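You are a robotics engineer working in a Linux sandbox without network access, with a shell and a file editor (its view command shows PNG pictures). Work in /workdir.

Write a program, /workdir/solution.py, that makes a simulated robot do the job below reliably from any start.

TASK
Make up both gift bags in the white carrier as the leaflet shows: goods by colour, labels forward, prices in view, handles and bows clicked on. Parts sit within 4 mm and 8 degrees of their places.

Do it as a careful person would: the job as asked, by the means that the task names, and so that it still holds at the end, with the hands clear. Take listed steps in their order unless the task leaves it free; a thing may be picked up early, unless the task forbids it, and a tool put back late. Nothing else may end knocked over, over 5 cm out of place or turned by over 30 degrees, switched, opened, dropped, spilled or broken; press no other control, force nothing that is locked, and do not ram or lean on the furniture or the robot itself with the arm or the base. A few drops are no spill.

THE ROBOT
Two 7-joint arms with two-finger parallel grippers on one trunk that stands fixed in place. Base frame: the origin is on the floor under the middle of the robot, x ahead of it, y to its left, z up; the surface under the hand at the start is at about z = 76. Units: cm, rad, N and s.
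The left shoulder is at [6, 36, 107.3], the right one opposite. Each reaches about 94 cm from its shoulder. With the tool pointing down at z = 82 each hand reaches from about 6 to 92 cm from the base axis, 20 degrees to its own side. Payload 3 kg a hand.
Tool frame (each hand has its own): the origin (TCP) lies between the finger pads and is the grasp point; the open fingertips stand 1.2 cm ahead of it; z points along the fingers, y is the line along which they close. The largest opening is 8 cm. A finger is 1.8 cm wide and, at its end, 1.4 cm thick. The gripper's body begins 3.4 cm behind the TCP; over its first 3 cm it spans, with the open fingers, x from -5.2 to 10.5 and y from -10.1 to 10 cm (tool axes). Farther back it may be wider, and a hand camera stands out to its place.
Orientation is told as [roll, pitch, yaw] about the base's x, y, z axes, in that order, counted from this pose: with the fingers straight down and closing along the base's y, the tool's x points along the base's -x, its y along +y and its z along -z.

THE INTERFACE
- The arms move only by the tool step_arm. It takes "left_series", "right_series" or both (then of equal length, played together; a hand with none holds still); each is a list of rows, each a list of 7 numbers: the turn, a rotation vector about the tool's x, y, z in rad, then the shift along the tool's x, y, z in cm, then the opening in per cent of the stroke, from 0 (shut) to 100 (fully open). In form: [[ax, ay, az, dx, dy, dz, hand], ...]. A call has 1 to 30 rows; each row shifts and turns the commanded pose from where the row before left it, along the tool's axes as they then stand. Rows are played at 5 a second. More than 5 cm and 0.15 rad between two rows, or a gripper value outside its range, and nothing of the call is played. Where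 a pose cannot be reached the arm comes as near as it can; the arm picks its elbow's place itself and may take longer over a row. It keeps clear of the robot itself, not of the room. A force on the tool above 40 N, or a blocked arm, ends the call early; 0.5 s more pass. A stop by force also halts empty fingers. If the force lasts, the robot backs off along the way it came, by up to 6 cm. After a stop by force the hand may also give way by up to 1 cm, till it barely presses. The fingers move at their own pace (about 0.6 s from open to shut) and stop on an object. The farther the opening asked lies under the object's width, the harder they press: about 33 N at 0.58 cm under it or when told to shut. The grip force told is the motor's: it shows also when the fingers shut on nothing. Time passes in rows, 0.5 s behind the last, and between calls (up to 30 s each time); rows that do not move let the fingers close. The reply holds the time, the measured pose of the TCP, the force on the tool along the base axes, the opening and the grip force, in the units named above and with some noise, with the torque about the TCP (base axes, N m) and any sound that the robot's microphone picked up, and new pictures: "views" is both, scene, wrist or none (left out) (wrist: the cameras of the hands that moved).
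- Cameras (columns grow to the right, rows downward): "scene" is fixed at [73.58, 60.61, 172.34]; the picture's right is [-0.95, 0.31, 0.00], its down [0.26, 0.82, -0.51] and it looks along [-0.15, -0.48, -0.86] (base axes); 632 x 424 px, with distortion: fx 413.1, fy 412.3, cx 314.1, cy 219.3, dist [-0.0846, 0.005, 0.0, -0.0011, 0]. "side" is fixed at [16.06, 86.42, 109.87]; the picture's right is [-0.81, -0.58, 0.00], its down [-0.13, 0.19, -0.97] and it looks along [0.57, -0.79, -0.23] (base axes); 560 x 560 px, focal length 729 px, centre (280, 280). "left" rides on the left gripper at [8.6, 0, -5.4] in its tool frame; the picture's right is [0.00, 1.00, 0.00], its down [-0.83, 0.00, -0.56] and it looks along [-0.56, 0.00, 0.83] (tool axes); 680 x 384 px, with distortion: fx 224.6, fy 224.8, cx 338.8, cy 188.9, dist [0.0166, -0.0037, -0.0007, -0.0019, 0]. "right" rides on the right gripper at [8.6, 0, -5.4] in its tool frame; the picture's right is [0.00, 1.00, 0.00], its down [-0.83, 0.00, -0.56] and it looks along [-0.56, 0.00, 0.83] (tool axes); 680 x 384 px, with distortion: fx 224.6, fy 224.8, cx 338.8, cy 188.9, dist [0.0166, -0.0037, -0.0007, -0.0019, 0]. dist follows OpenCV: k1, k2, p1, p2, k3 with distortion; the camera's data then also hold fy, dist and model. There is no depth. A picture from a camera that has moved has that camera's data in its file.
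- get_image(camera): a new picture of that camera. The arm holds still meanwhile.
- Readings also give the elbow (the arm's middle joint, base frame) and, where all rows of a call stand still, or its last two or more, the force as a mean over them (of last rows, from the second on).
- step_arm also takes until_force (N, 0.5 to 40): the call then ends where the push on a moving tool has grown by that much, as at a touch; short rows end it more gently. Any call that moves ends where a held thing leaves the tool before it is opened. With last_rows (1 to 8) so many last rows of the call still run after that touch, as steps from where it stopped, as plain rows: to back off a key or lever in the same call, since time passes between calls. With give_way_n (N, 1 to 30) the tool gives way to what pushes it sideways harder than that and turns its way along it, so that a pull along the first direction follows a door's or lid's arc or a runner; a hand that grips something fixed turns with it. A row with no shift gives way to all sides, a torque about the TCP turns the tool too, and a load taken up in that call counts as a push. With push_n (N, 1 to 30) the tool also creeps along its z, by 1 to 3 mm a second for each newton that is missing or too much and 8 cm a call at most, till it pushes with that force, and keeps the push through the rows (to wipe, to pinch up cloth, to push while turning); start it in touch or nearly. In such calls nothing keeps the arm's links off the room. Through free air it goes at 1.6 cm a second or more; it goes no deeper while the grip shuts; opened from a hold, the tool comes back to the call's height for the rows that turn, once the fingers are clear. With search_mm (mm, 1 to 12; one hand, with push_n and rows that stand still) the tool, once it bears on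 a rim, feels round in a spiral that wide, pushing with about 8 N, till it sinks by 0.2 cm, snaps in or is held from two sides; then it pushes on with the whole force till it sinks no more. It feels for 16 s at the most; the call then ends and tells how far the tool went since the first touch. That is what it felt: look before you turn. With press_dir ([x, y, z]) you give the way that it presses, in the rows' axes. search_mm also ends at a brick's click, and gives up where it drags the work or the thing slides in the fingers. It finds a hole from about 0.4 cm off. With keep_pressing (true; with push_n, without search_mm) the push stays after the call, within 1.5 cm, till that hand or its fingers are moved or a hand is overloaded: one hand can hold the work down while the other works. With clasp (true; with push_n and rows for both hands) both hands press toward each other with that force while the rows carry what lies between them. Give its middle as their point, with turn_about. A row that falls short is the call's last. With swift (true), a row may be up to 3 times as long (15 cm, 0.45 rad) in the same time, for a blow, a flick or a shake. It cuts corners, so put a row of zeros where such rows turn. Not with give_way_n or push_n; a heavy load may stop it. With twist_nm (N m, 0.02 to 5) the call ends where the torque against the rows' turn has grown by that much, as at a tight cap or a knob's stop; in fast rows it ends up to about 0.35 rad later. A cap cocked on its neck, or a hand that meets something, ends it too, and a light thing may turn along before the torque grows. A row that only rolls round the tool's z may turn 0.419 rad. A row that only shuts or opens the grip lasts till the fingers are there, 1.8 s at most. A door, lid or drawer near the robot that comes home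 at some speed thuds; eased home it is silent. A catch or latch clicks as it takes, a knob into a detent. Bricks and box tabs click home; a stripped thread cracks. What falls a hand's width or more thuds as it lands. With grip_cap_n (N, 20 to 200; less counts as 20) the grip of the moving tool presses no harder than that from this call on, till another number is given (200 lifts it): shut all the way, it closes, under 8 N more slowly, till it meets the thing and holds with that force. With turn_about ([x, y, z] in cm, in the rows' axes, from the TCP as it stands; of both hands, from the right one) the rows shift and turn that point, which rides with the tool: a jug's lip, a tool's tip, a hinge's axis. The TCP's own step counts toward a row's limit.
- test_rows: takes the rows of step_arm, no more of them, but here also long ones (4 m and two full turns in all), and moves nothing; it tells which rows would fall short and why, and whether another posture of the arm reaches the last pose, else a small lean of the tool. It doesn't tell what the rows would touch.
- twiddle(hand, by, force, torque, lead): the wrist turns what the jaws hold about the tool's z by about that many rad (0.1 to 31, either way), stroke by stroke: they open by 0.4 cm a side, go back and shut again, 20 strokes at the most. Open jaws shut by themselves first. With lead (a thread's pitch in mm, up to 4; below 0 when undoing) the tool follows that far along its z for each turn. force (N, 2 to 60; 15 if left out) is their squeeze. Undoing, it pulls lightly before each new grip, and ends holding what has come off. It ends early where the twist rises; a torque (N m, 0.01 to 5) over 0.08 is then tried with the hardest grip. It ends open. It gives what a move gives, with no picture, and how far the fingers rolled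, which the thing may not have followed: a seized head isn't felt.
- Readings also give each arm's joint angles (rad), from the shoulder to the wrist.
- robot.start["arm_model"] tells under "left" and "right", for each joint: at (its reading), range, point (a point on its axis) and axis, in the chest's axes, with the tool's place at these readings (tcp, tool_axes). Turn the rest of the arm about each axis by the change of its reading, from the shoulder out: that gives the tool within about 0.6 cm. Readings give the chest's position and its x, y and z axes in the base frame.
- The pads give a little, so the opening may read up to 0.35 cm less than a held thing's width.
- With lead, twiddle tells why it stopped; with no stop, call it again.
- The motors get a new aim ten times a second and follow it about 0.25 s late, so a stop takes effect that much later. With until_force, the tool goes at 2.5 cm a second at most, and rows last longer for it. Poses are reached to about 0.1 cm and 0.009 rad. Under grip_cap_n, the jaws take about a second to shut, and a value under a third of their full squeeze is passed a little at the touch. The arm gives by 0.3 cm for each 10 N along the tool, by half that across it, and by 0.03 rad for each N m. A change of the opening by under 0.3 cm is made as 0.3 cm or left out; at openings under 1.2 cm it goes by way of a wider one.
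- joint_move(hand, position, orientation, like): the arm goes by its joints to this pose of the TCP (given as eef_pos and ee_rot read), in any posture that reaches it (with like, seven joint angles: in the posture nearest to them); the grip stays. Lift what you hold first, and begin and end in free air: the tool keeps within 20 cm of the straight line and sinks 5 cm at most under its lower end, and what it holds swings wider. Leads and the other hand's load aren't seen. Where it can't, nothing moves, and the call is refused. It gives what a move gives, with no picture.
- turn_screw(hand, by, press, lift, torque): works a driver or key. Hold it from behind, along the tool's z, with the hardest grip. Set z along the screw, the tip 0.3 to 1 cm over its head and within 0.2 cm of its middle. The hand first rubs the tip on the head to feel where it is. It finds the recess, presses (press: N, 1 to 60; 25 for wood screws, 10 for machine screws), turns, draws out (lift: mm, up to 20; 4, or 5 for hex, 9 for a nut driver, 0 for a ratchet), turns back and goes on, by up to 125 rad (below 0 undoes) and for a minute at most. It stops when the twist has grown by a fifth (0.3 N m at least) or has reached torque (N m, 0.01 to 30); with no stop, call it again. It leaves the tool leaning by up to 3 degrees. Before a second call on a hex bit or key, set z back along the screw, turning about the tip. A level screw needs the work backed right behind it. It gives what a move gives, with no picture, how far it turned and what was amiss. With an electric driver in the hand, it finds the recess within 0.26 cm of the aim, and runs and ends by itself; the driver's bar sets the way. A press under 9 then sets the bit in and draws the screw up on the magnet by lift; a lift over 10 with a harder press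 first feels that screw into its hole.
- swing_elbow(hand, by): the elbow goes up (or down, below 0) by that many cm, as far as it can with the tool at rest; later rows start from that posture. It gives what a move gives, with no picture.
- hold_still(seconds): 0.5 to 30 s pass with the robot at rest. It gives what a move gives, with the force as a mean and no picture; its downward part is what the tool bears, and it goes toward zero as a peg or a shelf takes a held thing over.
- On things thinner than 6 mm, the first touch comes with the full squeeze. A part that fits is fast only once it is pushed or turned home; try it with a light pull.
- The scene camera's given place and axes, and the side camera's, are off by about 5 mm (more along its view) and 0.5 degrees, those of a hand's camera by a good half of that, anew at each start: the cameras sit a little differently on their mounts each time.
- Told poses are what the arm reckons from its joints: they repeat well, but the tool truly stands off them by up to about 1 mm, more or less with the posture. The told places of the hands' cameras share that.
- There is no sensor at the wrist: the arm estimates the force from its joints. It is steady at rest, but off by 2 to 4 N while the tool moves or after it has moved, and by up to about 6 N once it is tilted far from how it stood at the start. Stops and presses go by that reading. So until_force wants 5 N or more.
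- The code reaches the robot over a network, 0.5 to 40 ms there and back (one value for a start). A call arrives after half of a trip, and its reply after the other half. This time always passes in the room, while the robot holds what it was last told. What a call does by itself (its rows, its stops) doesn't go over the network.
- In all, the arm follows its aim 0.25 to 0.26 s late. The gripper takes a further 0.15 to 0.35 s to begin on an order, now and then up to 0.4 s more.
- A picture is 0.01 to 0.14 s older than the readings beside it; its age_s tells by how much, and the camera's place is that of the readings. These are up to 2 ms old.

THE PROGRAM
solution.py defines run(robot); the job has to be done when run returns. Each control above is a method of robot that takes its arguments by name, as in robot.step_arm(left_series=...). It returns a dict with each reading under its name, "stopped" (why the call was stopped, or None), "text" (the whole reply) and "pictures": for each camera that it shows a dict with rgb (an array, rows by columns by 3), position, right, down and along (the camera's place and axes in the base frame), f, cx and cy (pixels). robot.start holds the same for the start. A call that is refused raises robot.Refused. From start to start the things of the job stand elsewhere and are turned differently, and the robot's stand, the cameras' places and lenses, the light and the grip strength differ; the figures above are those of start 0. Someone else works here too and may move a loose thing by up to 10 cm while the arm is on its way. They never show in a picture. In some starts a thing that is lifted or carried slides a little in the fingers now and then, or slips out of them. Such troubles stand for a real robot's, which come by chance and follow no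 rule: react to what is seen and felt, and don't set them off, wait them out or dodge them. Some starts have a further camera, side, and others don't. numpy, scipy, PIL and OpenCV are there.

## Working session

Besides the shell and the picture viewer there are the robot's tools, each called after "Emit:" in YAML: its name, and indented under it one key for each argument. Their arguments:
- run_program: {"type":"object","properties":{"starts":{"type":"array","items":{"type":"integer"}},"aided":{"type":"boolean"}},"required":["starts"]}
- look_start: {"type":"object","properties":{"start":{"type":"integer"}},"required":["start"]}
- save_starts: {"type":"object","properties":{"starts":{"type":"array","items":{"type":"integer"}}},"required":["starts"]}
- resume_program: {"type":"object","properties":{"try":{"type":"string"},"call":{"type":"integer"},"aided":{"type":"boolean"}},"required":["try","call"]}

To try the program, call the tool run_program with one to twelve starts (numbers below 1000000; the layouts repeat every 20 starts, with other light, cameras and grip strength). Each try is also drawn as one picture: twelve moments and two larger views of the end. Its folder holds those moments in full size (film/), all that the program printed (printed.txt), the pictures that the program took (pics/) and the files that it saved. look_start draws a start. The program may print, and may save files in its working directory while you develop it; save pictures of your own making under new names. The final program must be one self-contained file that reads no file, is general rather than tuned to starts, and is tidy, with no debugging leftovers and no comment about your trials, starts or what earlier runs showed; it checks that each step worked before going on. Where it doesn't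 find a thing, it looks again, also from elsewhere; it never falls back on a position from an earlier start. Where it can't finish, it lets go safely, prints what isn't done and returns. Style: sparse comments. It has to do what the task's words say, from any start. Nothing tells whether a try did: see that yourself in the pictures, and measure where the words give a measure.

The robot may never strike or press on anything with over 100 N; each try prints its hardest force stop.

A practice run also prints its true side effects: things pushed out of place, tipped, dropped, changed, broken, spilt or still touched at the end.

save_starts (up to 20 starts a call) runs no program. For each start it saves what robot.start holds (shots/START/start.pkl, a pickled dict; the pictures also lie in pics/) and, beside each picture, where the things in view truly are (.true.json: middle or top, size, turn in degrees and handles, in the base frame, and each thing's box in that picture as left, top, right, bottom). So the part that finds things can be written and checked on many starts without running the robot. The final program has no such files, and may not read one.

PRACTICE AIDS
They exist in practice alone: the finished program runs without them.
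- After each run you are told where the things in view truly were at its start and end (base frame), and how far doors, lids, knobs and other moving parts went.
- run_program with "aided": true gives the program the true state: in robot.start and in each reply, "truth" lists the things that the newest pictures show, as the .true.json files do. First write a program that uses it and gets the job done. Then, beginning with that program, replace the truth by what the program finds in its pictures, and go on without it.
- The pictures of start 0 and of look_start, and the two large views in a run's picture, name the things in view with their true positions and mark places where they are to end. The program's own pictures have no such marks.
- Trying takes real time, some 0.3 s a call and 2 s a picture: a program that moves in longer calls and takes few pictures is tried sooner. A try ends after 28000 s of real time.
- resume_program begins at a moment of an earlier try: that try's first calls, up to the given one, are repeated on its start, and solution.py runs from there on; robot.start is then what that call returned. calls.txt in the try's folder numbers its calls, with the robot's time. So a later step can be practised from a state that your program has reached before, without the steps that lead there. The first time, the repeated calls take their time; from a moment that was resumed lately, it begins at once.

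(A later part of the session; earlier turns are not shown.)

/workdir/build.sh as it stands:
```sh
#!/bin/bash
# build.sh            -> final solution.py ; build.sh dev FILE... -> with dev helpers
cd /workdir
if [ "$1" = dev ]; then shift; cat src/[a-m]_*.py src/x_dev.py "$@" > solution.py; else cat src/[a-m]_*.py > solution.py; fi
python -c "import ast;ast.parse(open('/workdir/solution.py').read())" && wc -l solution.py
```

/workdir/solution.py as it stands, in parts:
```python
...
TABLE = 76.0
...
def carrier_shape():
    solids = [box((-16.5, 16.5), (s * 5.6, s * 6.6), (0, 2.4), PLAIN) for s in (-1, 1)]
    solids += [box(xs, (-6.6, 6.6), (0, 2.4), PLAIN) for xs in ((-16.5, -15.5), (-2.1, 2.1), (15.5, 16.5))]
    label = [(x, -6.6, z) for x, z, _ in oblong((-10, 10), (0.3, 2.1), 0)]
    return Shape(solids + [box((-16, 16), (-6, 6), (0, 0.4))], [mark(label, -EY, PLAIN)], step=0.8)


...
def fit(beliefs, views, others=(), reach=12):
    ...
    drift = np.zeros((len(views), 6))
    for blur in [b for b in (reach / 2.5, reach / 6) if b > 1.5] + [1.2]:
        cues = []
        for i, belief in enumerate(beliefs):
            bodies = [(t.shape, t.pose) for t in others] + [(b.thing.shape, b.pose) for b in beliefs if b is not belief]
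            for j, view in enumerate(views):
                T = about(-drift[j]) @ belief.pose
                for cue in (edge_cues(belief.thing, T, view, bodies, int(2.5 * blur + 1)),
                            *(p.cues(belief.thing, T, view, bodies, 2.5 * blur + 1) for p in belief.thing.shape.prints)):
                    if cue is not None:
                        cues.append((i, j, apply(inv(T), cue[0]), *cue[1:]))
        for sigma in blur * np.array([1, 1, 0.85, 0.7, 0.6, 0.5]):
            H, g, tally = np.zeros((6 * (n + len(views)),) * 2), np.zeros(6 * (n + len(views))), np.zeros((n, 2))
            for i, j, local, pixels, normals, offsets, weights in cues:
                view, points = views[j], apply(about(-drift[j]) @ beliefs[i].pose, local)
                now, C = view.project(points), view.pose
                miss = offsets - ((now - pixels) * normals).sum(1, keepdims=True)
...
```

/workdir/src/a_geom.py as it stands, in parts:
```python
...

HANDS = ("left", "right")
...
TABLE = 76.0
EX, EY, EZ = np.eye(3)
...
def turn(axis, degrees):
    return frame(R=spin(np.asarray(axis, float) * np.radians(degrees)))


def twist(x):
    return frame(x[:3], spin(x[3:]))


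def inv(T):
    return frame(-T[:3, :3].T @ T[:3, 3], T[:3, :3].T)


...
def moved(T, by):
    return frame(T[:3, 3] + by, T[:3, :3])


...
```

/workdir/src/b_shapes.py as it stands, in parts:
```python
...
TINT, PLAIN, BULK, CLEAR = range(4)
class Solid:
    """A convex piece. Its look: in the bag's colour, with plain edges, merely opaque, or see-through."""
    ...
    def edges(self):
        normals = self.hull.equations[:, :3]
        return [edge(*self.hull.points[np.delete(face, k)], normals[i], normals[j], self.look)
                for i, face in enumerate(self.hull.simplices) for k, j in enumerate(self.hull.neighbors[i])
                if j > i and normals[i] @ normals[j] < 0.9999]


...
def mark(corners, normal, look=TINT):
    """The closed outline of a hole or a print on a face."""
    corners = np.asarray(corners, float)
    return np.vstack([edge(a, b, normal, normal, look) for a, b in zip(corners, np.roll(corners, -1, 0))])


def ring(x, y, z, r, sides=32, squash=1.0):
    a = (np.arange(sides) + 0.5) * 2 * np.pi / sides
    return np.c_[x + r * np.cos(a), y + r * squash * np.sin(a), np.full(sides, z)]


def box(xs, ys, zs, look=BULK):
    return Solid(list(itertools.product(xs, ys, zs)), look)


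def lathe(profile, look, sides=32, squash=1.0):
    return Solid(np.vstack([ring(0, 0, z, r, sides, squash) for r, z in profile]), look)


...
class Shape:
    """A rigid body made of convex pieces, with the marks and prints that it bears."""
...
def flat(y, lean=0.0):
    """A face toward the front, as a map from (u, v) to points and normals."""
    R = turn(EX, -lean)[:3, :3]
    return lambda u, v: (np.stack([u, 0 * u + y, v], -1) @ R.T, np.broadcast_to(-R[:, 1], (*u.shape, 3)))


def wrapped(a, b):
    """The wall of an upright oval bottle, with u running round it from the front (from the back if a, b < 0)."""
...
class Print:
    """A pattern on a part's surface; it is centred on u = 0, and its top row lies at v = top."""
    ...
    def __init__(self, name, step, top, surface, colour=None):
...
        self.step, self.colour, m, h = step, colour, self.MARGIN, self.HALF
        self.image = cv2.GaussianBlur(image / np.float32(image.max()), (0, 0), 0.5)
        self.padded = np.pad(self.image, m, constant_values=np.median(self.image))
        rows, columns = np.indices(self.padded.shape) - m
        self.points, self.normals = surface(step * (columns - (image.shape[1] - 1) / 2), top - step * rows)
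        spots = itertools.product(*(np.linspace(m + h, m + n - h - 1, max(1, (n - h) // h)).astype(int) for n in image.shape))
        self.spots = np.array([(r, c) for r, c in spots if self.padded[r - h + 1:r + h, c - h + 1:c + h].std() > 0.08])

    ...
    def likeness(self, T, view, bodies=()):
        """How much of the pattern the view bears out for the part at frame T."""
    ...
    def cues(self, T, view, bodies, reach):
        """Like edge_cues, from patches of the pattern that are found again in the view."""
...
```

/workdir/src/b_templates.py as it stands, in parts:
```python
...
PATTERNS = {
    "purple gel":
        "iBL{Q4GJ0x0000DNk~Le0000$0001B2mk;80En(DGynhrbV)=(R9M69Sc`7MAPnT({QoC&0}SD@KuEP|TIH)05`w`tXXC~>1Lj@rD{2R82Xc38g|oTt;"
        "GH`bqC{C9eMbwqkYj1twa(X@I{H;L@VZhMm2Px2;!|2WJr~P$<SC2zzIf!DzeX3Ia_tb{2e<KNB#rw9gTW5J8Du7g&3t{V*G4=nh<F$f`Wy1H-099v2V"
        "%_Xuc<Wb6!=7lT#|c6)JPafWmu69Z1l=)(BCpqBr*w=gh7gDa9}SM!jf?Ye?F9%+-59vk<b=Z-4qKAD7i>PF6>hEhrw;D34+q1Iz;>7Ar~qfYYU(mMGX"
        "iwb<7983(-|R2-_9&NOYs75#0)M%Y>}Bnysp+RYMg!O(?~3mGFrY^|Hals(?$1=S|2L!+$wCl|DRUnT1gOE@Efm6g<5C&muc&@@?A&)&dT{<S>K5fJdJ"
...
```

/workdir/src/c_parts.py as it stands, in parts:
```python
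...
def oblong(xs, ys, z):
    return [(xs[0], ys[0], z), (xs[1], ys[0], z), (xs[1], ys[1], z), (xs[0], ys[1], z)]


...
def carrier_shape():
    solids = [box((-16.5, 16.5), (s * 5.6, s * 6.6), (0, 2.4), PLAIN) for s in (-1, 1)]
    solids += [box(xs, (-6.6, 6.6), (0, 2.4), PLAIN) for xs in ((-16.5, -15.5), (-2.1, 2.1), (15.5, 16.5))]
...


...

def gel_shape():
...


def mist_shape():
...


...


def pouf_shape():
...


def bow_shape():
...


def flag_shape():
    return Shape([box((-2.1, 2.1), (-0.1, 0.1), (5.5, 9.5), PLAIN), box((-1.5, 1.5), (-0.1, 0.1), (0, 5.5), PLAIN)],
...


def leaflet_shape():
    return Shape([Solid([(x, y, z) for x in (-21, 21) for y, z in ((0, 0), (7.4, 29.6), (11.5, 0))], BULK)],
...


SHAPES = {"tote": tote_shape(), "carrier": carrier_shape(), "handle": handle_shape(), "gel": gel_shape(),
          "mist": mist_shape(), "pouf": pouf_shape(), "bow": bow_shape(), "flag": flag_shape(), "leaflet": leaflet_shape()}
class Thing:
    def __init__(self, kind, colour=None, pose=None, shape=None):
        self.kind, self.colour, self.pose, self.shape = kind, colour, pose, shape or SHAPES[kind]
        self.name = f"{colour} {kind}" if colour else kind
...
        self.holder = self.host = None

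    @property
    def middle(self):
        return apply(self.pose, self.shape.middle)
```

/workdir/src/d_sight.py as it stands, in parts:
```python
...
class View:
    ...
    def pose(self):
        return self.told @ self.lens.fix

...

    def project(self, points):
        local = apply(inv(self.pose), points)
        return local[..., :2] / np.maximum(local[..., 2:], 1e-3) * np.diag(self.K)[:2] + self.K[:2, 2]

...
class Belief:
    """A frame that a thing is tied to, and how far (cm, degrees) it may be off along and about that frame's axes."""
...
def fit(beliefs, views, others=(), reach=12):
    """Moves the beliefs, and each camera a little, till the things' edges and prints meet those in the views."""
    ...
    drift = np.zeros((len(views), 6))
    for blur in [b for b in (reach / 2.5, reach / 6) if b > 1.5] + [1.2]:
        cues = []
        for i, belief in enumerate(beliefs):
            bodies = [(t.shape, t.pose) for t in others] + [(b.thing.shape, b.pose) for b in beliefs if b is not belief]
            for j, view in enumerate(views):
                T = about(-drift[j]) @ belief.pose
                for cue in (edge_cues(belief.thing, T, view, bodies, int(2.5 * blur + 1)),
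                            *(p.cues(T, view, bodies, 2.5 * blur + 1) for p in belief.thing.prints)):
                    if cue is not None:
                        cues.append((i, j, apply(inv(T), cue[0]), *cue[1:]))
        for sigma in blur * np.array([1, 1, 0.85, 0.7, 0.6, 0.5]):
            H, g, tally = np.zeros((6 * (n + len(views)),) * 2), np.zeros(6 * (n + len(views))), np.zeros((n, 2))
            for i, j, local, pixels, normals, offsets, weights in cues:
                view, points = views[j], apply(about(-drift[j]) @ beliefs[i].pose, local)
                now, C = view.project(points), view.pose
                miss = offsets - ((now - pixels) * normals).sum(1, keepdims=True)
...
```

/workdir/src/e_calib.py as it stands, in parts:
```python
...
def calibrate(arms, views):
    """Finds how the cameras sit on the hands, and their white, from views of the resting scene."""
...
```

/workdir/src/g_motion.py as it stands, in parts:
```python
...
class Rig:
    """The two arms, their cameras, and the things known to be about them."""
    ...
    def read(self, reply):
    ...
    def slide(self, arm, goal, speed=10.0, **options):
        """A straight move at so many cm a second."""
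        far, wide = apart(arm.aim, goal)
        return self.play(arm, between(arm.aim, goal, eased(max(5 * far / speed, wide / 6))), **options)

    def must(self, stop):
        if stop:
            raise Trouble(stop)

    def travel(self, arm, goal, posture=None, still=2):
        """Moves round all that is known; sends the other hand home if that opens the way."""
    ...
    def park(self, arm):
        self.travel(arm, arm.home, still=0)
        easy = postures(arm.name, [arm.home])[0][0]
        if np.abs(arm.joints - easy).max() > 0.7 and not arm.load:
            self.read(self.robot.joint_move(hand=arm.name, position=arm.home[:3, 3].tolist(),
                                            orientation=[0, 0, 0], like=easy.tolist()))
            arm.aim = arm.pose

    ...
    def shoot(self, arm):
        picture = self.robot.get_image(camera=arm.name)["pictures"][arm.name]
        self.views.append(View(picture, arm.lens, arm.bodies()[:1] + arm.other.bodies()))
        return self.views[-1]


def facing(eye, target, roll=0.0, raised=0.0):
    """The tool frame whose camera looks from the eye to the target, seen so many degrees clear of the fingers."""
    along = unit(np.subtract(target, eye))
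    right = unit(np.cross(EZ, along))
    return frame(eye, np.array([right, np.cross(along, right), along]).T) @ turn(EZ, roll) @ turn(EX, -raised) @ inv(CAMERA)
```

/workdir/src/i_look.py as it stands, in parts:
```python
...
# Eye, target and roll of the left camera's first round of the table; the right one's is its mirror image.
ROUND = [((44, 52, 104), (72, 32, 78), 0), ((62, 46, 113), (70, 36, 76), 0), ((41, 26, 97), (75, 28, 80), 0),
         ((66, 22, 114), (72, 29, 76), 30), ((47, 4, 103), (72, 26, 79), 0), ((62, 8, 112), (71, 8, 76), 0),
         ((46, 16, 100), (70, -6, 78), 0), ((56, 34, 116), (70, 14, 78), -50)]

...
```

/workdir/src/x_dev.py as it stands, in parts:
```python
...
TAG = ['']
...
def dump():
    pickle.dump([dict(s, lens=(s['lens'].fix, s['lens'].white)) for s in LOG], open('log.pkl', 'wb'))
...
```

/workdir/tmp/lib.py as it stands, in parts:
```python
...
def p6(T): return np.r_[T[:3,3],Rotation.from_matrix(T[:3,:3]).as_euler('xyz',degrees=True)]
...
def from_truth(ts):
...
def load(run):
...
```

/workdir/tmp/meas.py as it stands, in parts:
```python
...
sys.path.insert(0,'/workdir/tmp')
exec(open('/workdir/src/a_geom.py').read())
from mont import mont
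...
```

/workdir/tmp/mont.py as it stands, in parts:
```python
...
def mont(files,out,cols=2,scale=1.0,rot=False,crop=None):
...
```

View /workdir/tmp/a.png

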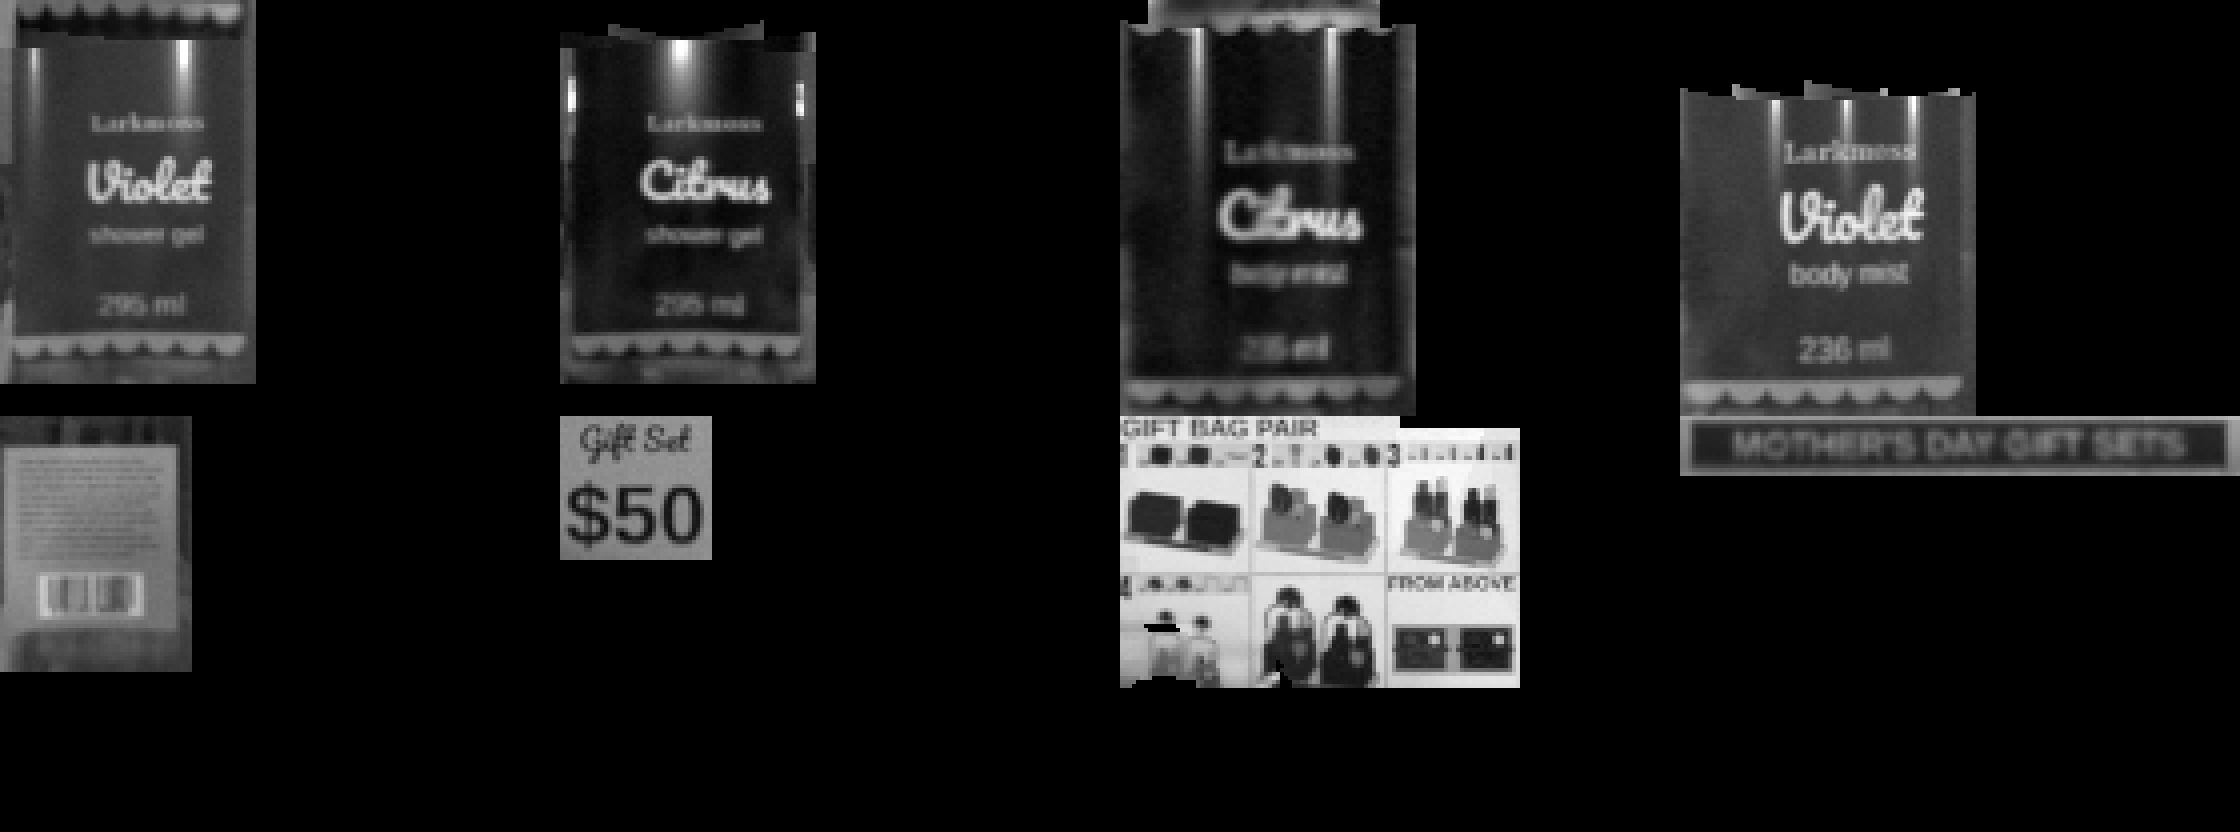

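```bash
cd /workdir && cat > tmp/mkprints2.py <<'E'
import pickle,cv2,numpy as np,base64,sys
sys.path.insert(0,'tmp'); from mont import mont
raw=pickle.load(open('tmp/rawprints.pkl','rb'))
def ramp(x,a,b): return np.clip((x-a)/(b-a),0,1)
out={}
for n in ('purple gel','orange gel','purple mist','orange mist'):
    a=raw[n][0].copy(); gel='gel' in n
    if not gel: a=cv2.warpAffine(a,np.float32([[1,0,.7],[0,1,0]]),a.shape[::-1],borderMode=cv2.BORDER_REPLICATE)
    top=26 if gel else 33; bot=82 if gel else 92
    t=a-cv2.morphologyEx(a,cv2.MORPH_OPEN,np.ones((13,1))); t[:top]=0
    x0,x1=(18,56) if gel else (22,64); t[:bot-1,:x0]=0; t[:bot-1,x1:]=0
    t=ramp(t/np.percentile(t[:bot],99.3),.15,.95)
    src=raw['purple gel' if gel else 'purple mist'][0]
    if not gel: src=cv2.warpAffine(src,np.float32([[1,0,.7],[0,1,0]]),a.shape[::-1],borderMode=cv2.BORDER_REPLICATE)
    b=src[bot-1:bot+10]; lo=np.median(src[bot-3],0); b=(b-lo)/(b[3:7].max(0,keepdims=True)-lo).clip(.1); b=ramp(b,.3,.9)*.67
    e=3 if gel else 1; b[:,:e]=0; b[:,-e-(0 if gel else 1):]=0; b[-1]=0
    t[bot-1:]=0; t[bot-1:bot+10]=b
    t=np.vstack([np.zeros((3,t.shape[1])),t]); k=bot+2-(83 if gel else 92)+(1 if gel else 0); t[k:k+11]=b
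    out[n]=np.round(t*3)[:bot+14]
out['gel back']=np.round(ramp(cv2.GaussianBlur(raw['gel back'][0],(0,0),.6),.22,.6)*3)[4:58]
g=out['gel back']; g[:3]=0; g[7:34,4:42]=2; g[4:49,2:43]=np.maximum(g[4:49,2:43],1); g[:,45:]=0; g[50:]=0
out['flag']=np.round(ramp(raw['flag'][0],.15,.5)*3)
a,w=raw['leaflet']; a=np.where(w<1e-6,.9,a); a[50:,:30]=.9; out['leaflet']=np.round(ramp(a,.2,.78)*2)[:64]
a=raw['carrier'][0]; out['carrier']=np.round(ramp(a,.2,.52)*2)
ps=pickle.load(open('tmp/bow.pkl','rb'))[0]
out['bow']=np.round((np.array(ps)+(4.5,4.5,0))/.04).reshape(9,-1)
s='\n\n# Small PNG pictures: the printed patterns, and the corners of the bow\'s nine lobes.\nPATTERNS = {\n'
for n,a in out.items():
    d=base64.b85encode(cv2.imencode('.png',a.astype(np.uint8),[cv2.IMWRITE_PNG_COMPRESSION,9])[1].tobytes()).decode(); print(n,a.shape,len(d))
    s+=f'    "{n}":\n'+'\n'.join(f'        "{d[i:i+116]}"' for i in range(0,len(d),116))+',\n'
open('src/b_templates.py','w').write(s+'}\n\n\ndef pattern(name):\n    return cv2.imdecode(np.frombuffer(base64.b85decode(PATTERNS[name]), np.uint8), cv2.IMREAD_GRAYSCALE)\n')
mont([cv2.cvtColor(cv2.resize((a/a.max()*255).astype(np.uint8),None,fx=3,fy=3,interpolation=0),8) for a in list(out.values())[:8]],'tmp/a.png',4)
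E
python tmp/mkprints2.py && python - <<'E'
import re
p='/workdir/src/b_shapes.py'; s=open(p).read()
s=s.replace("""        image = cv2.imdecode(np.frombuffer(base64.b85decode(PATTERNS[name]), np.uint8), cv2.IMREAD_GRAYSCALE)
        self.step,""","""        image = pattern(name)
        self.step,""")
open(p,'w').write(s)
p='/workdir/src/d_sight.py'; s=open(p).read()
s=s.replace('''    def project(self, points):''','''    @property
    def pale(self):
        return np.minimum.reduce(cv2.split(self.rgb))

    def project(self, points):''')
s=s.replace("*(p.cues(belief.thing, T, view, bodies, 2.5 * blur + 1) for p in belief.thing.shape.prints))","*(p.cues(T, view, bodies, 2.5 * blur + 1) for p in belief.thing.prints))")
open(p,'w').write(s)
p='/workdir/src/c_parts.py'; s=open(p).read()
a=s.index('def gel_shape'); b=s.index('SHAPES = ')
s=s[:a]+'''def gel_shape():
    prints = [Print(colour + " gel", 0.1, 11.8, wrapped(3.3, 2.25), colour) for colour in COLOURS]
    return Shape([lathe([(1.82, 13.9), (1.82, 16.85), (1.7, 17)], TINT),
                  lathe([(2.6, 0.2), (3.15, 1.1), (3.2, 2.0), (3.2, 11.2), (2.7, 12.7)], TINT, squash=0.675),
                  lathe([(2.7, 0), (3.3, 1), (3.3, 12), (2, 13.9)], CLEAR, 16, 0.69)],
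                 prints=prints + [Print("gel back", 0.1, 7.8, wrapped(-3.3, -2.25))])


def mist_shape():
    return Shape([lathe([(2.15, 0.2), (2.15, 13.7)], TINT), lathe([(1.17, 15.0), (1.17, 16.65)], PLAIN),
                  lathe([(0.6, 17.2), (0.6, 18.7)], PLAIN, 16),
                  lathe([(2.25, 0), (2.25, 14.3), (1.6, 15)], CLEAR, 16), lathe([(1.6, 15), (1.6, 19.4)], CLEAR, 16)],
                 prints=[Print(colour + " mist", 0.1, 13.4, wrapped(2.25, 2.25), colour) for colour in COLOURS])


LEAF = [(-3.2, 1.4, 3), (-3.5, 1.3, 4), (-3.6, 1.3, 5), (-3.4, 1.3, 6), (-3.0, 1.3, 7), (-2.3, 1.4, 8), (-1.6, 1.2, 9)]


def pouf_shape():
    rings = [ring(-0.2, 0.05, 4.52 + 4.45 * np.sin(a), 3.5 * np.cos(a) ** 0.89, 24, 0.6 / np.cos(a) ** 0.22)
             for a in np.linspace(-1.45, 1.45, 13)]
    leaf = [(x + dx, y, z) for x, _, z in LEAF[:5] + [(-3.2, 0, 8.8), (-1.4, 0, 9.5)] for dx in (-0.3, 0.3) for y in (0.6, 2)]
    return Shape([Solid(np.vstack(rings), TINT), Solid(leaf, BULK)])


def bow_shape():
    clip = [box((-0.9, 0.9), ys, zs, TINT) for ys, zs in (((-0.58, 0.58), (1.15, 2.7)), ((-0.58, -0.36), (0, 1.15)),
                                                          ((0.36, 0.58), (0, 1.15)))]
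    lobes = [Solid(corners.reshape(-1, 3) * 0.04 - (4.5, 4.5, 0), TINT) for corners in pattern("bow")]
    return Shape(clip + lobes + [box((-0.5, 0.5), (-1.1, 0.6), (2.6, 3.7))], step=0.4)


def flag_shape():
    return Shape([box((-2.1, 2.1), (-0.1, 0.1), (5.5, 9.5), PLAIN), box((-1.5, 1.5), (-0.1, 0.1), (0, 5.5), PLAIN)],
                 prints=[Print("flag", 0.1, 9.3, flat(-0.1))], step=0.4)


def leaflet_shape():
    return Shape([Solid([(x, y, z) for x in (-21, 21) for y, z in ((0, 0), (7.4, 29.6), (11.5, 0))], BULK)],
                 prints=[Print("leaflet", 0.4, 30, flat(0, 14))], step=1.2)


'''+s[b:]
s=s.replace('''    label = [(x, -6.6, z) for x, z, _ in oblong((-10, 10), (0.3, 2.1), 0)]
    return Shape(solids + [box((-16, 16), (-6, 6), (0, 0.4))], [mark(label, -EY, PLAIN)], step=0.8)''','''    return Shape(solids + [box((-16, 16), (-6, 6), (0, 0.4))], prints=[Print("carrier", 0.15, 2.25, flat(-6.6))], step=0.8)''')
s=s.replace('''        self.holder = self.host = None
''','''        self.prints = [p for p in self.shape.prints if p.colour in (None, colour)]
        self.holder = self.host = None
''')
open(p,'w').write(s)
p='/workdir/src/a_geom.py'; s=open(p).read()
s=s.replace('HANDS = ("left", "right")\n','HANDS = ("left", "right")\nCOLOURS = ("purple", "orange")\n')
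open(p,'w').write(s)
E
cat > tmp/t2.py <<'E'
exec(open('tmp/lib.py').read())
V=load(7); T=from_truth(_things(0)); rng=np.random.default_rng(0)
for t in T:
    if t.kind not in('gel','mist','flag','pouf','carrier'): continue
    B=[(o.shape,o.pose) for o in T if o is not t]; t0=time.time(); txt=''
    if t.kind in('gel','mist'):
        yaws=np.arange(-180,180,6); sc=np.array([sum(p.likeness(t.pose@turn(EZ,a),v,B) for v in V[8:16] for p in t.prints) for a in yaws])
        far=np.abs(yaws)>20; txt='yaw %d %.2f next %d %.2f  %.1fs'%(yaws[sc.argmax()],sc.max(),yaws[far][sc[far].argmax()],sc[far].max(),time.time()-t0)
    t0=time.time(); b=Belief(t,t.pose,(1,1,.3,1,1,8),t.pose@twist(rng.normal(size=6)*(.3,.3,.1,0,0,.06))); fit([b],V[:16],[o for o in T if o is not t],8)
    print(t.name,p6(inv(t.pose)@b.pose),'%.2f %d %.1fs'%(b.score,b.support,time.time()-t0),txt)
for i in (16,24,25,33,34,42,43,51,18,27,37,48,30,22):
    v=V[i]; n=' '.join(v.tag.split()[:2]); t=[t for t in from_truth(v.log['truth']) if t.name==n][0]
    b=Belief(t,t.pose,(.3,.3,.3,2,2,8),t.pose@twist(rng.normal(size=6)*(.1,.1,.1,0,0,.06))); fit([b],[v],[],8); print(i,v.tag,p6(inv(t.pose)@b.pose),'%.2f %d'%(b.score,b.support))
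E
python tmp/t2.py
```

```text
purple gel (96, 64) 537
orange gel (96, 64) 530
purple mist (106, 74) 608
orange mist (106, 74) 564
gel back (54, 48) 287
flag (36, 38) 473
leaflet (64, 100) 979
carrier (15, 140) 368
bow (9, 54) 704
orange mist [ 0.07  0.02  0.13 -0.06 -0.07  0.05] 0.66 1339 0.2s yaw 0 9.67 next 24 6.16  1.4s
orange gel [-0.1  -0.11  0.11 -0.32  0.08  0.65] 0.70 1581 0.3s yaw 0 9.52 next -24 0.87  2.2s
orange pouf [ 0.03  0.09 -0.07 -0.24 -0.78  0.26] 0.82 660 0.1s 
flag [-0.09  0.07  0.1  -0.39 -0.2   0.37] 0.86 1567 0.3s 
flag [-0.04 -0.1   0.09 -1.82 -0.61 -0.87] 0.84 1442 0.2s 
purple pouf [-0.11 -0.   -0.03 -0.44  1.29  0.38] 0.88 704 0.1s 
purple mist [ 0.06 -0.2   0.14 -0.22  0.15 -8.98] 0.69 1195 0.2s yaw -156 0.40 next -156 0.40  1.8s
purple gel [ 0.14 -0.17  0.07 -0.7  -0.69 -2.91] 0.56 769 0.2s yaw 0 4.84 next -174 0.52  1.3s
carrier [-0.07  0.11  0.03  0.34 -0.04  0.04] 0.92 9580 0.4s 
16 purple gel pre [-0.03  0.32  0.07  1.2   0.03 -7.48] 0.45 73
24 purple gel own [-0.53 -0.13  0.08 -0.11  2.46 -0.68] 0.62 88
25 orange mist pre [ 0.23  0.39  0.36  1.5  -0.76  0.34] 0.58 115
33 orange mist own [-0.08 -0.08  0.28  0.15  0.38 -2.61] 0.60 145
34 orange gel pre [-0.8  -0.41  0.05 -1.9   2.55 -9.69] 0.63 100
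42 orange gel own [ 0.52  0.05 -0.01  1.12 -3.01 -8.83] 0.51 69
43 purple mist pre [ 0.53  0.28  0.42 -0.03 -1.86  4.92] 0.37 74
51 purple mist own [ 0.05 -0.46  0.04 -1.51  0.24  3.48] 0.42 85
18 purple gel turn [-0.15  0.04  0.1   1.93  0.6   2.61] 0.84 195
27 orange mist turn [ 0.24  0.2  -0.08 -0.83  1.07 -3.68] 0.63 120
37 orange gel turn [-0.04  0.13  0.06  1.27 -0.45  1.88] 0.83 197
48 purple mist turn [-0.08  0.16  0.1   2.74  0.77 -0.58] 0.84 208
30 orange mist turn [-0.17 -0.02  0.08 -0.02  1.36  5.52] 0.46 40
22 purple gel turn [-0.03  0.02 -0.05  2.25  2.22  3.45] 0.54 82
```

View /workdir/tmp/a.png

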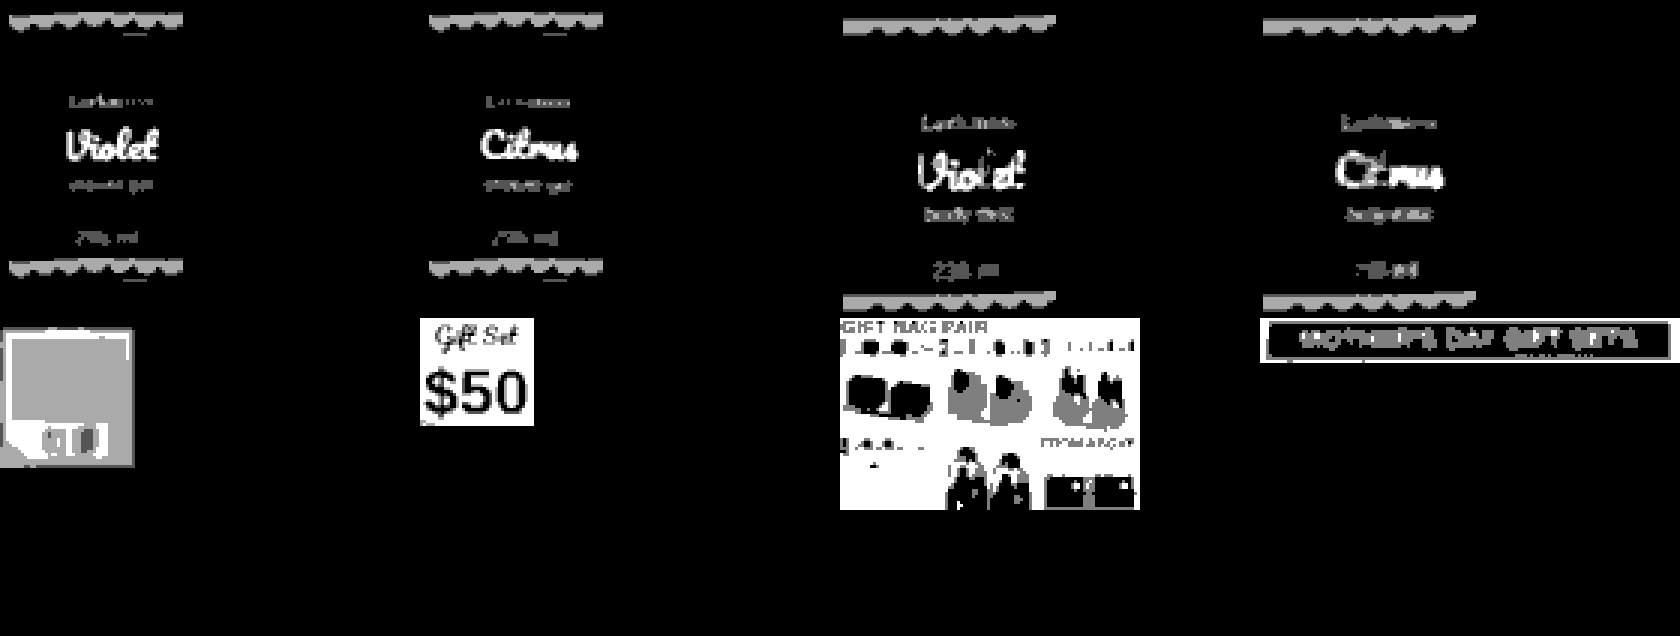

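```bash
cd /workdir && python - <<'E'
p='/workdir/src/b_shapes.py'; s=open(p).read()
s=s.replace("constant_values=np.median(self.image))","constant_values=np.median(self.image[[0, -1]]))")
open(p,'w').write(s)
E
cat >> src/i_look.py <<'E'


def survey(rig):
    """The first round of pictures, taken from above and in front of anything that may stand on the table."""
    unknown = [box((49, 110), (-80, 70), (TABLE, 97.5)), box((78, 110), (-80, 70), (TABLE, 109))]
    rig.fences = [Thing("unknown", None, np.eye(4), Shape(unknown, step=2.5))]
    for arm in rig.arms:
        rig.must(rig.slide(arm, moved(arm.aim, (0, 0, max(0, 113 - arm.aim[2, 3]))), 20))
    rig.park(rig.right)
    for arm in rig.arms:
        mirror = np.array([1, arm.side, 1])
        for eye, target, roll in ROUND:
            rig.travel(arm, facing(eye * mirror, target * mirror, roll * arm.side))
            rig.shoot(arm)
        rig.park(arm)
    calibrate(rig.arms, rig.views)
E
cat > src/e6.py <<'E'
def run(robot):
    TAG[0]='survey'
    try:
        rig=Rig(robot); survey(rig)
        for a in rig.arms: print(p6(a.lens.fix),a.lens.white)
    except Exception: traceback.print_exc(file=sys.stdout)
    dump()
E
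./build.sh dev src/e6.py && for i in 0 1 2 3 4 5 6 7 8 9 10 11 12 13 14 15 16 17 18 19; do python tmp/fake.py $i 2>&1 | grep -v '^\[' | tail -3 | tr '\n' ' '; echo; done
```

```text
1168 solution.py
    raise Trouble(f"no free way for the {arm.name} hand") Trouble: no free way for the left hand calls 5 time 10.099999999999998 cpu 0.39325642585754395 
    raise Trouble(f"no free way for the {arm.name} hand") Trouble: no free way for the left hand calls 5 time 10.099999999999998 cpu 0.4028022289276123 
    raise Trouble(f"no free way for the {arm.name} hand") Trouble: no free way for the left hand calls 5 time 8.900000000000002 cpu 0.36519455909729004 
    raise Trouble(f"no free way for the {arm.name} hand") Trouble: no free way for the left hand calls 5 time 8.500000000000004 cpu 0.36995673179626465 
    raise Trouble(f"no free way for the {arm.name} hand") Trouble: no free way for the left hand calls 5 time 9.5 cpu 0.40097498893737793 
    raise Trouble(f"no free way for the {arm.name} hand") Trouble: no free way for the left hand calls 5 time 8.900000000000002 cpu 0.3948395252227783 
    raise Trouble(f"no free way for the {arm.name} hand") Trouble: no free way for the left hand calls 5 time 9.3 cpu 0.4100062847137451 
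    raise Trouble(f"no free way for the {arm.name} hand") Trouble: no free way for the left hand calls 5 time 9.899999999999999 cpu 0.4043896198272705 
    raise Trouble(f"no free way for the {arm.name} hand") Trouble: no free way for the left hand calls 5 time 9.7 cpu 0.40003204345703125 
    raise Trouble(f"no free way for the {arm.name} hand") Trouble: no free way for the left hand calls 5 time 9.3 cpu 0.42548274993896484 
    raise Trouble(f"no free way for the {arm.name} hand") Trouble: no free way for the left hand calls 5 time 9.100000000000001 cpu 0.3883979320526123 
    raise Trouble(f"no free way for the {arm.name} hand") Trouble: no free way for the left hand calls 5 time 9.5 cpu 0.4519314765930176 
    raise Trouble(f"no free way for the {arm.name} hand") Trouble: no free way for the left hand calls 5 time 8.900000000000002 cpu 0.414447546005249 
    raise Trouble(f"no free way for the {arm.name} hand") Trouble: no free way for the left hand calls 5 time 8.700000000000003 cpu 0.42032766342163086 
    raise Trouble(f"no free way for the {arm.name} hand") Trouble: no free way for the left hand calls 5 time 9.7 cpu 0.42510485649108887 
    raise Trouble(f"no free way for the {arm.name} hand") Trouble: no free way for the left hand calls 5 time 9.100000000000001 cpu 0.4362006187438965 
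    raise Trouble(f"no free way for the {arm.name} hand") Trouble: no free way for the left hand calls 5 time 9.899999999999999 cpu 0.43377065658569336 
    raise Trouble(f"no free way for the {arm.name} hand") Trouble: no free way for the left hand calls 5 time 9.3 cpu 0.4158947467803955 
    raise Trouble(f"no free way for the {arm.name} hand") Trouble: no free way for the left hand calls 5 time 8.500000000000004 cpu 0.43086886405944824 
    raise Trouble(f"no free way for the {arm.name} hand") Trouble: no free way for the left hand calls 5 time 10.699999999999998 cpu 0.4266538619995117 
```

```bash
cd /workdir && python - <<'E'
p='/workdir/src/i_look.py'; s=open(p).read()
s=s.replace("((41, 26, 97), (75, 28, 80), 0)","((39, 26, 98), (75, 28, 80), 0)").replace("((46, 16, 100), (70, -6, 78), 0)","((44, 16, 101), (70, -6, 78), 0)")
open(p,'w').write(s)
E
./build.sh dev src/e6.py && for i in 0 1 2 3 4 5 6 7 8 9 10 11 12 13 14 15 16 17 18 19; do python tmp/fake.py $i 2>&1 | grep -v '^\[' | tail -3 | tr '\n' ' '; echo; done
```

```text
1168 solution.py
calls 21 time 61.300000000000274 cpu 0.9116663932800293 
calls 21 time 61.300000000000274 cpu 0.9112284183502197 
calls 21 time 60.100000000000264 cpu 0.9378418922424316 
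calls 21 time 58.50000000000024 cpu 0.8864707946777344 
calls 21 time 60.70000000000027 cpu 0.9078354835510254 
calls 21 time 60.100000000000264 cpu 0.8907082080841064 
calls 21 time 60.50000000000027 cpu 0.9779667854309082 
calls 21 time 61.10000000000027 cpu 0.928856611251831 
calls 21 time 60.900000000000276 cpu 0.9630873203277588 
calls 21 time 60.50000000000027 cpu 0.8923249244689941 
calls 21 time 60.30000000000027 cpu 0.9280591011047363 
calls 21 time 60.70000000000027 cpu 0.9577174186706543 
calls 21 time 60.100000000000264 cpu 0.9440841674804688 
calls 21 time 59.90000000000026 cpu 0.8853576183319092 
calls 21 time 59.70000000000026 cpu 0.8593456745147705 
calls 21 time 60.30000000000027 cpu 0.8605518341064453 
calls 21 time 59.900000000000254 cpu 0.8170061111450195 
calls 21 time 59.30000000000025 cpu 0.8575742244720459 
calls 21 time 58.50000000000024 cpu 0.8211507797241211 
calls 21 time 61.90000000000029 cpu 0.8285443782806396 
```

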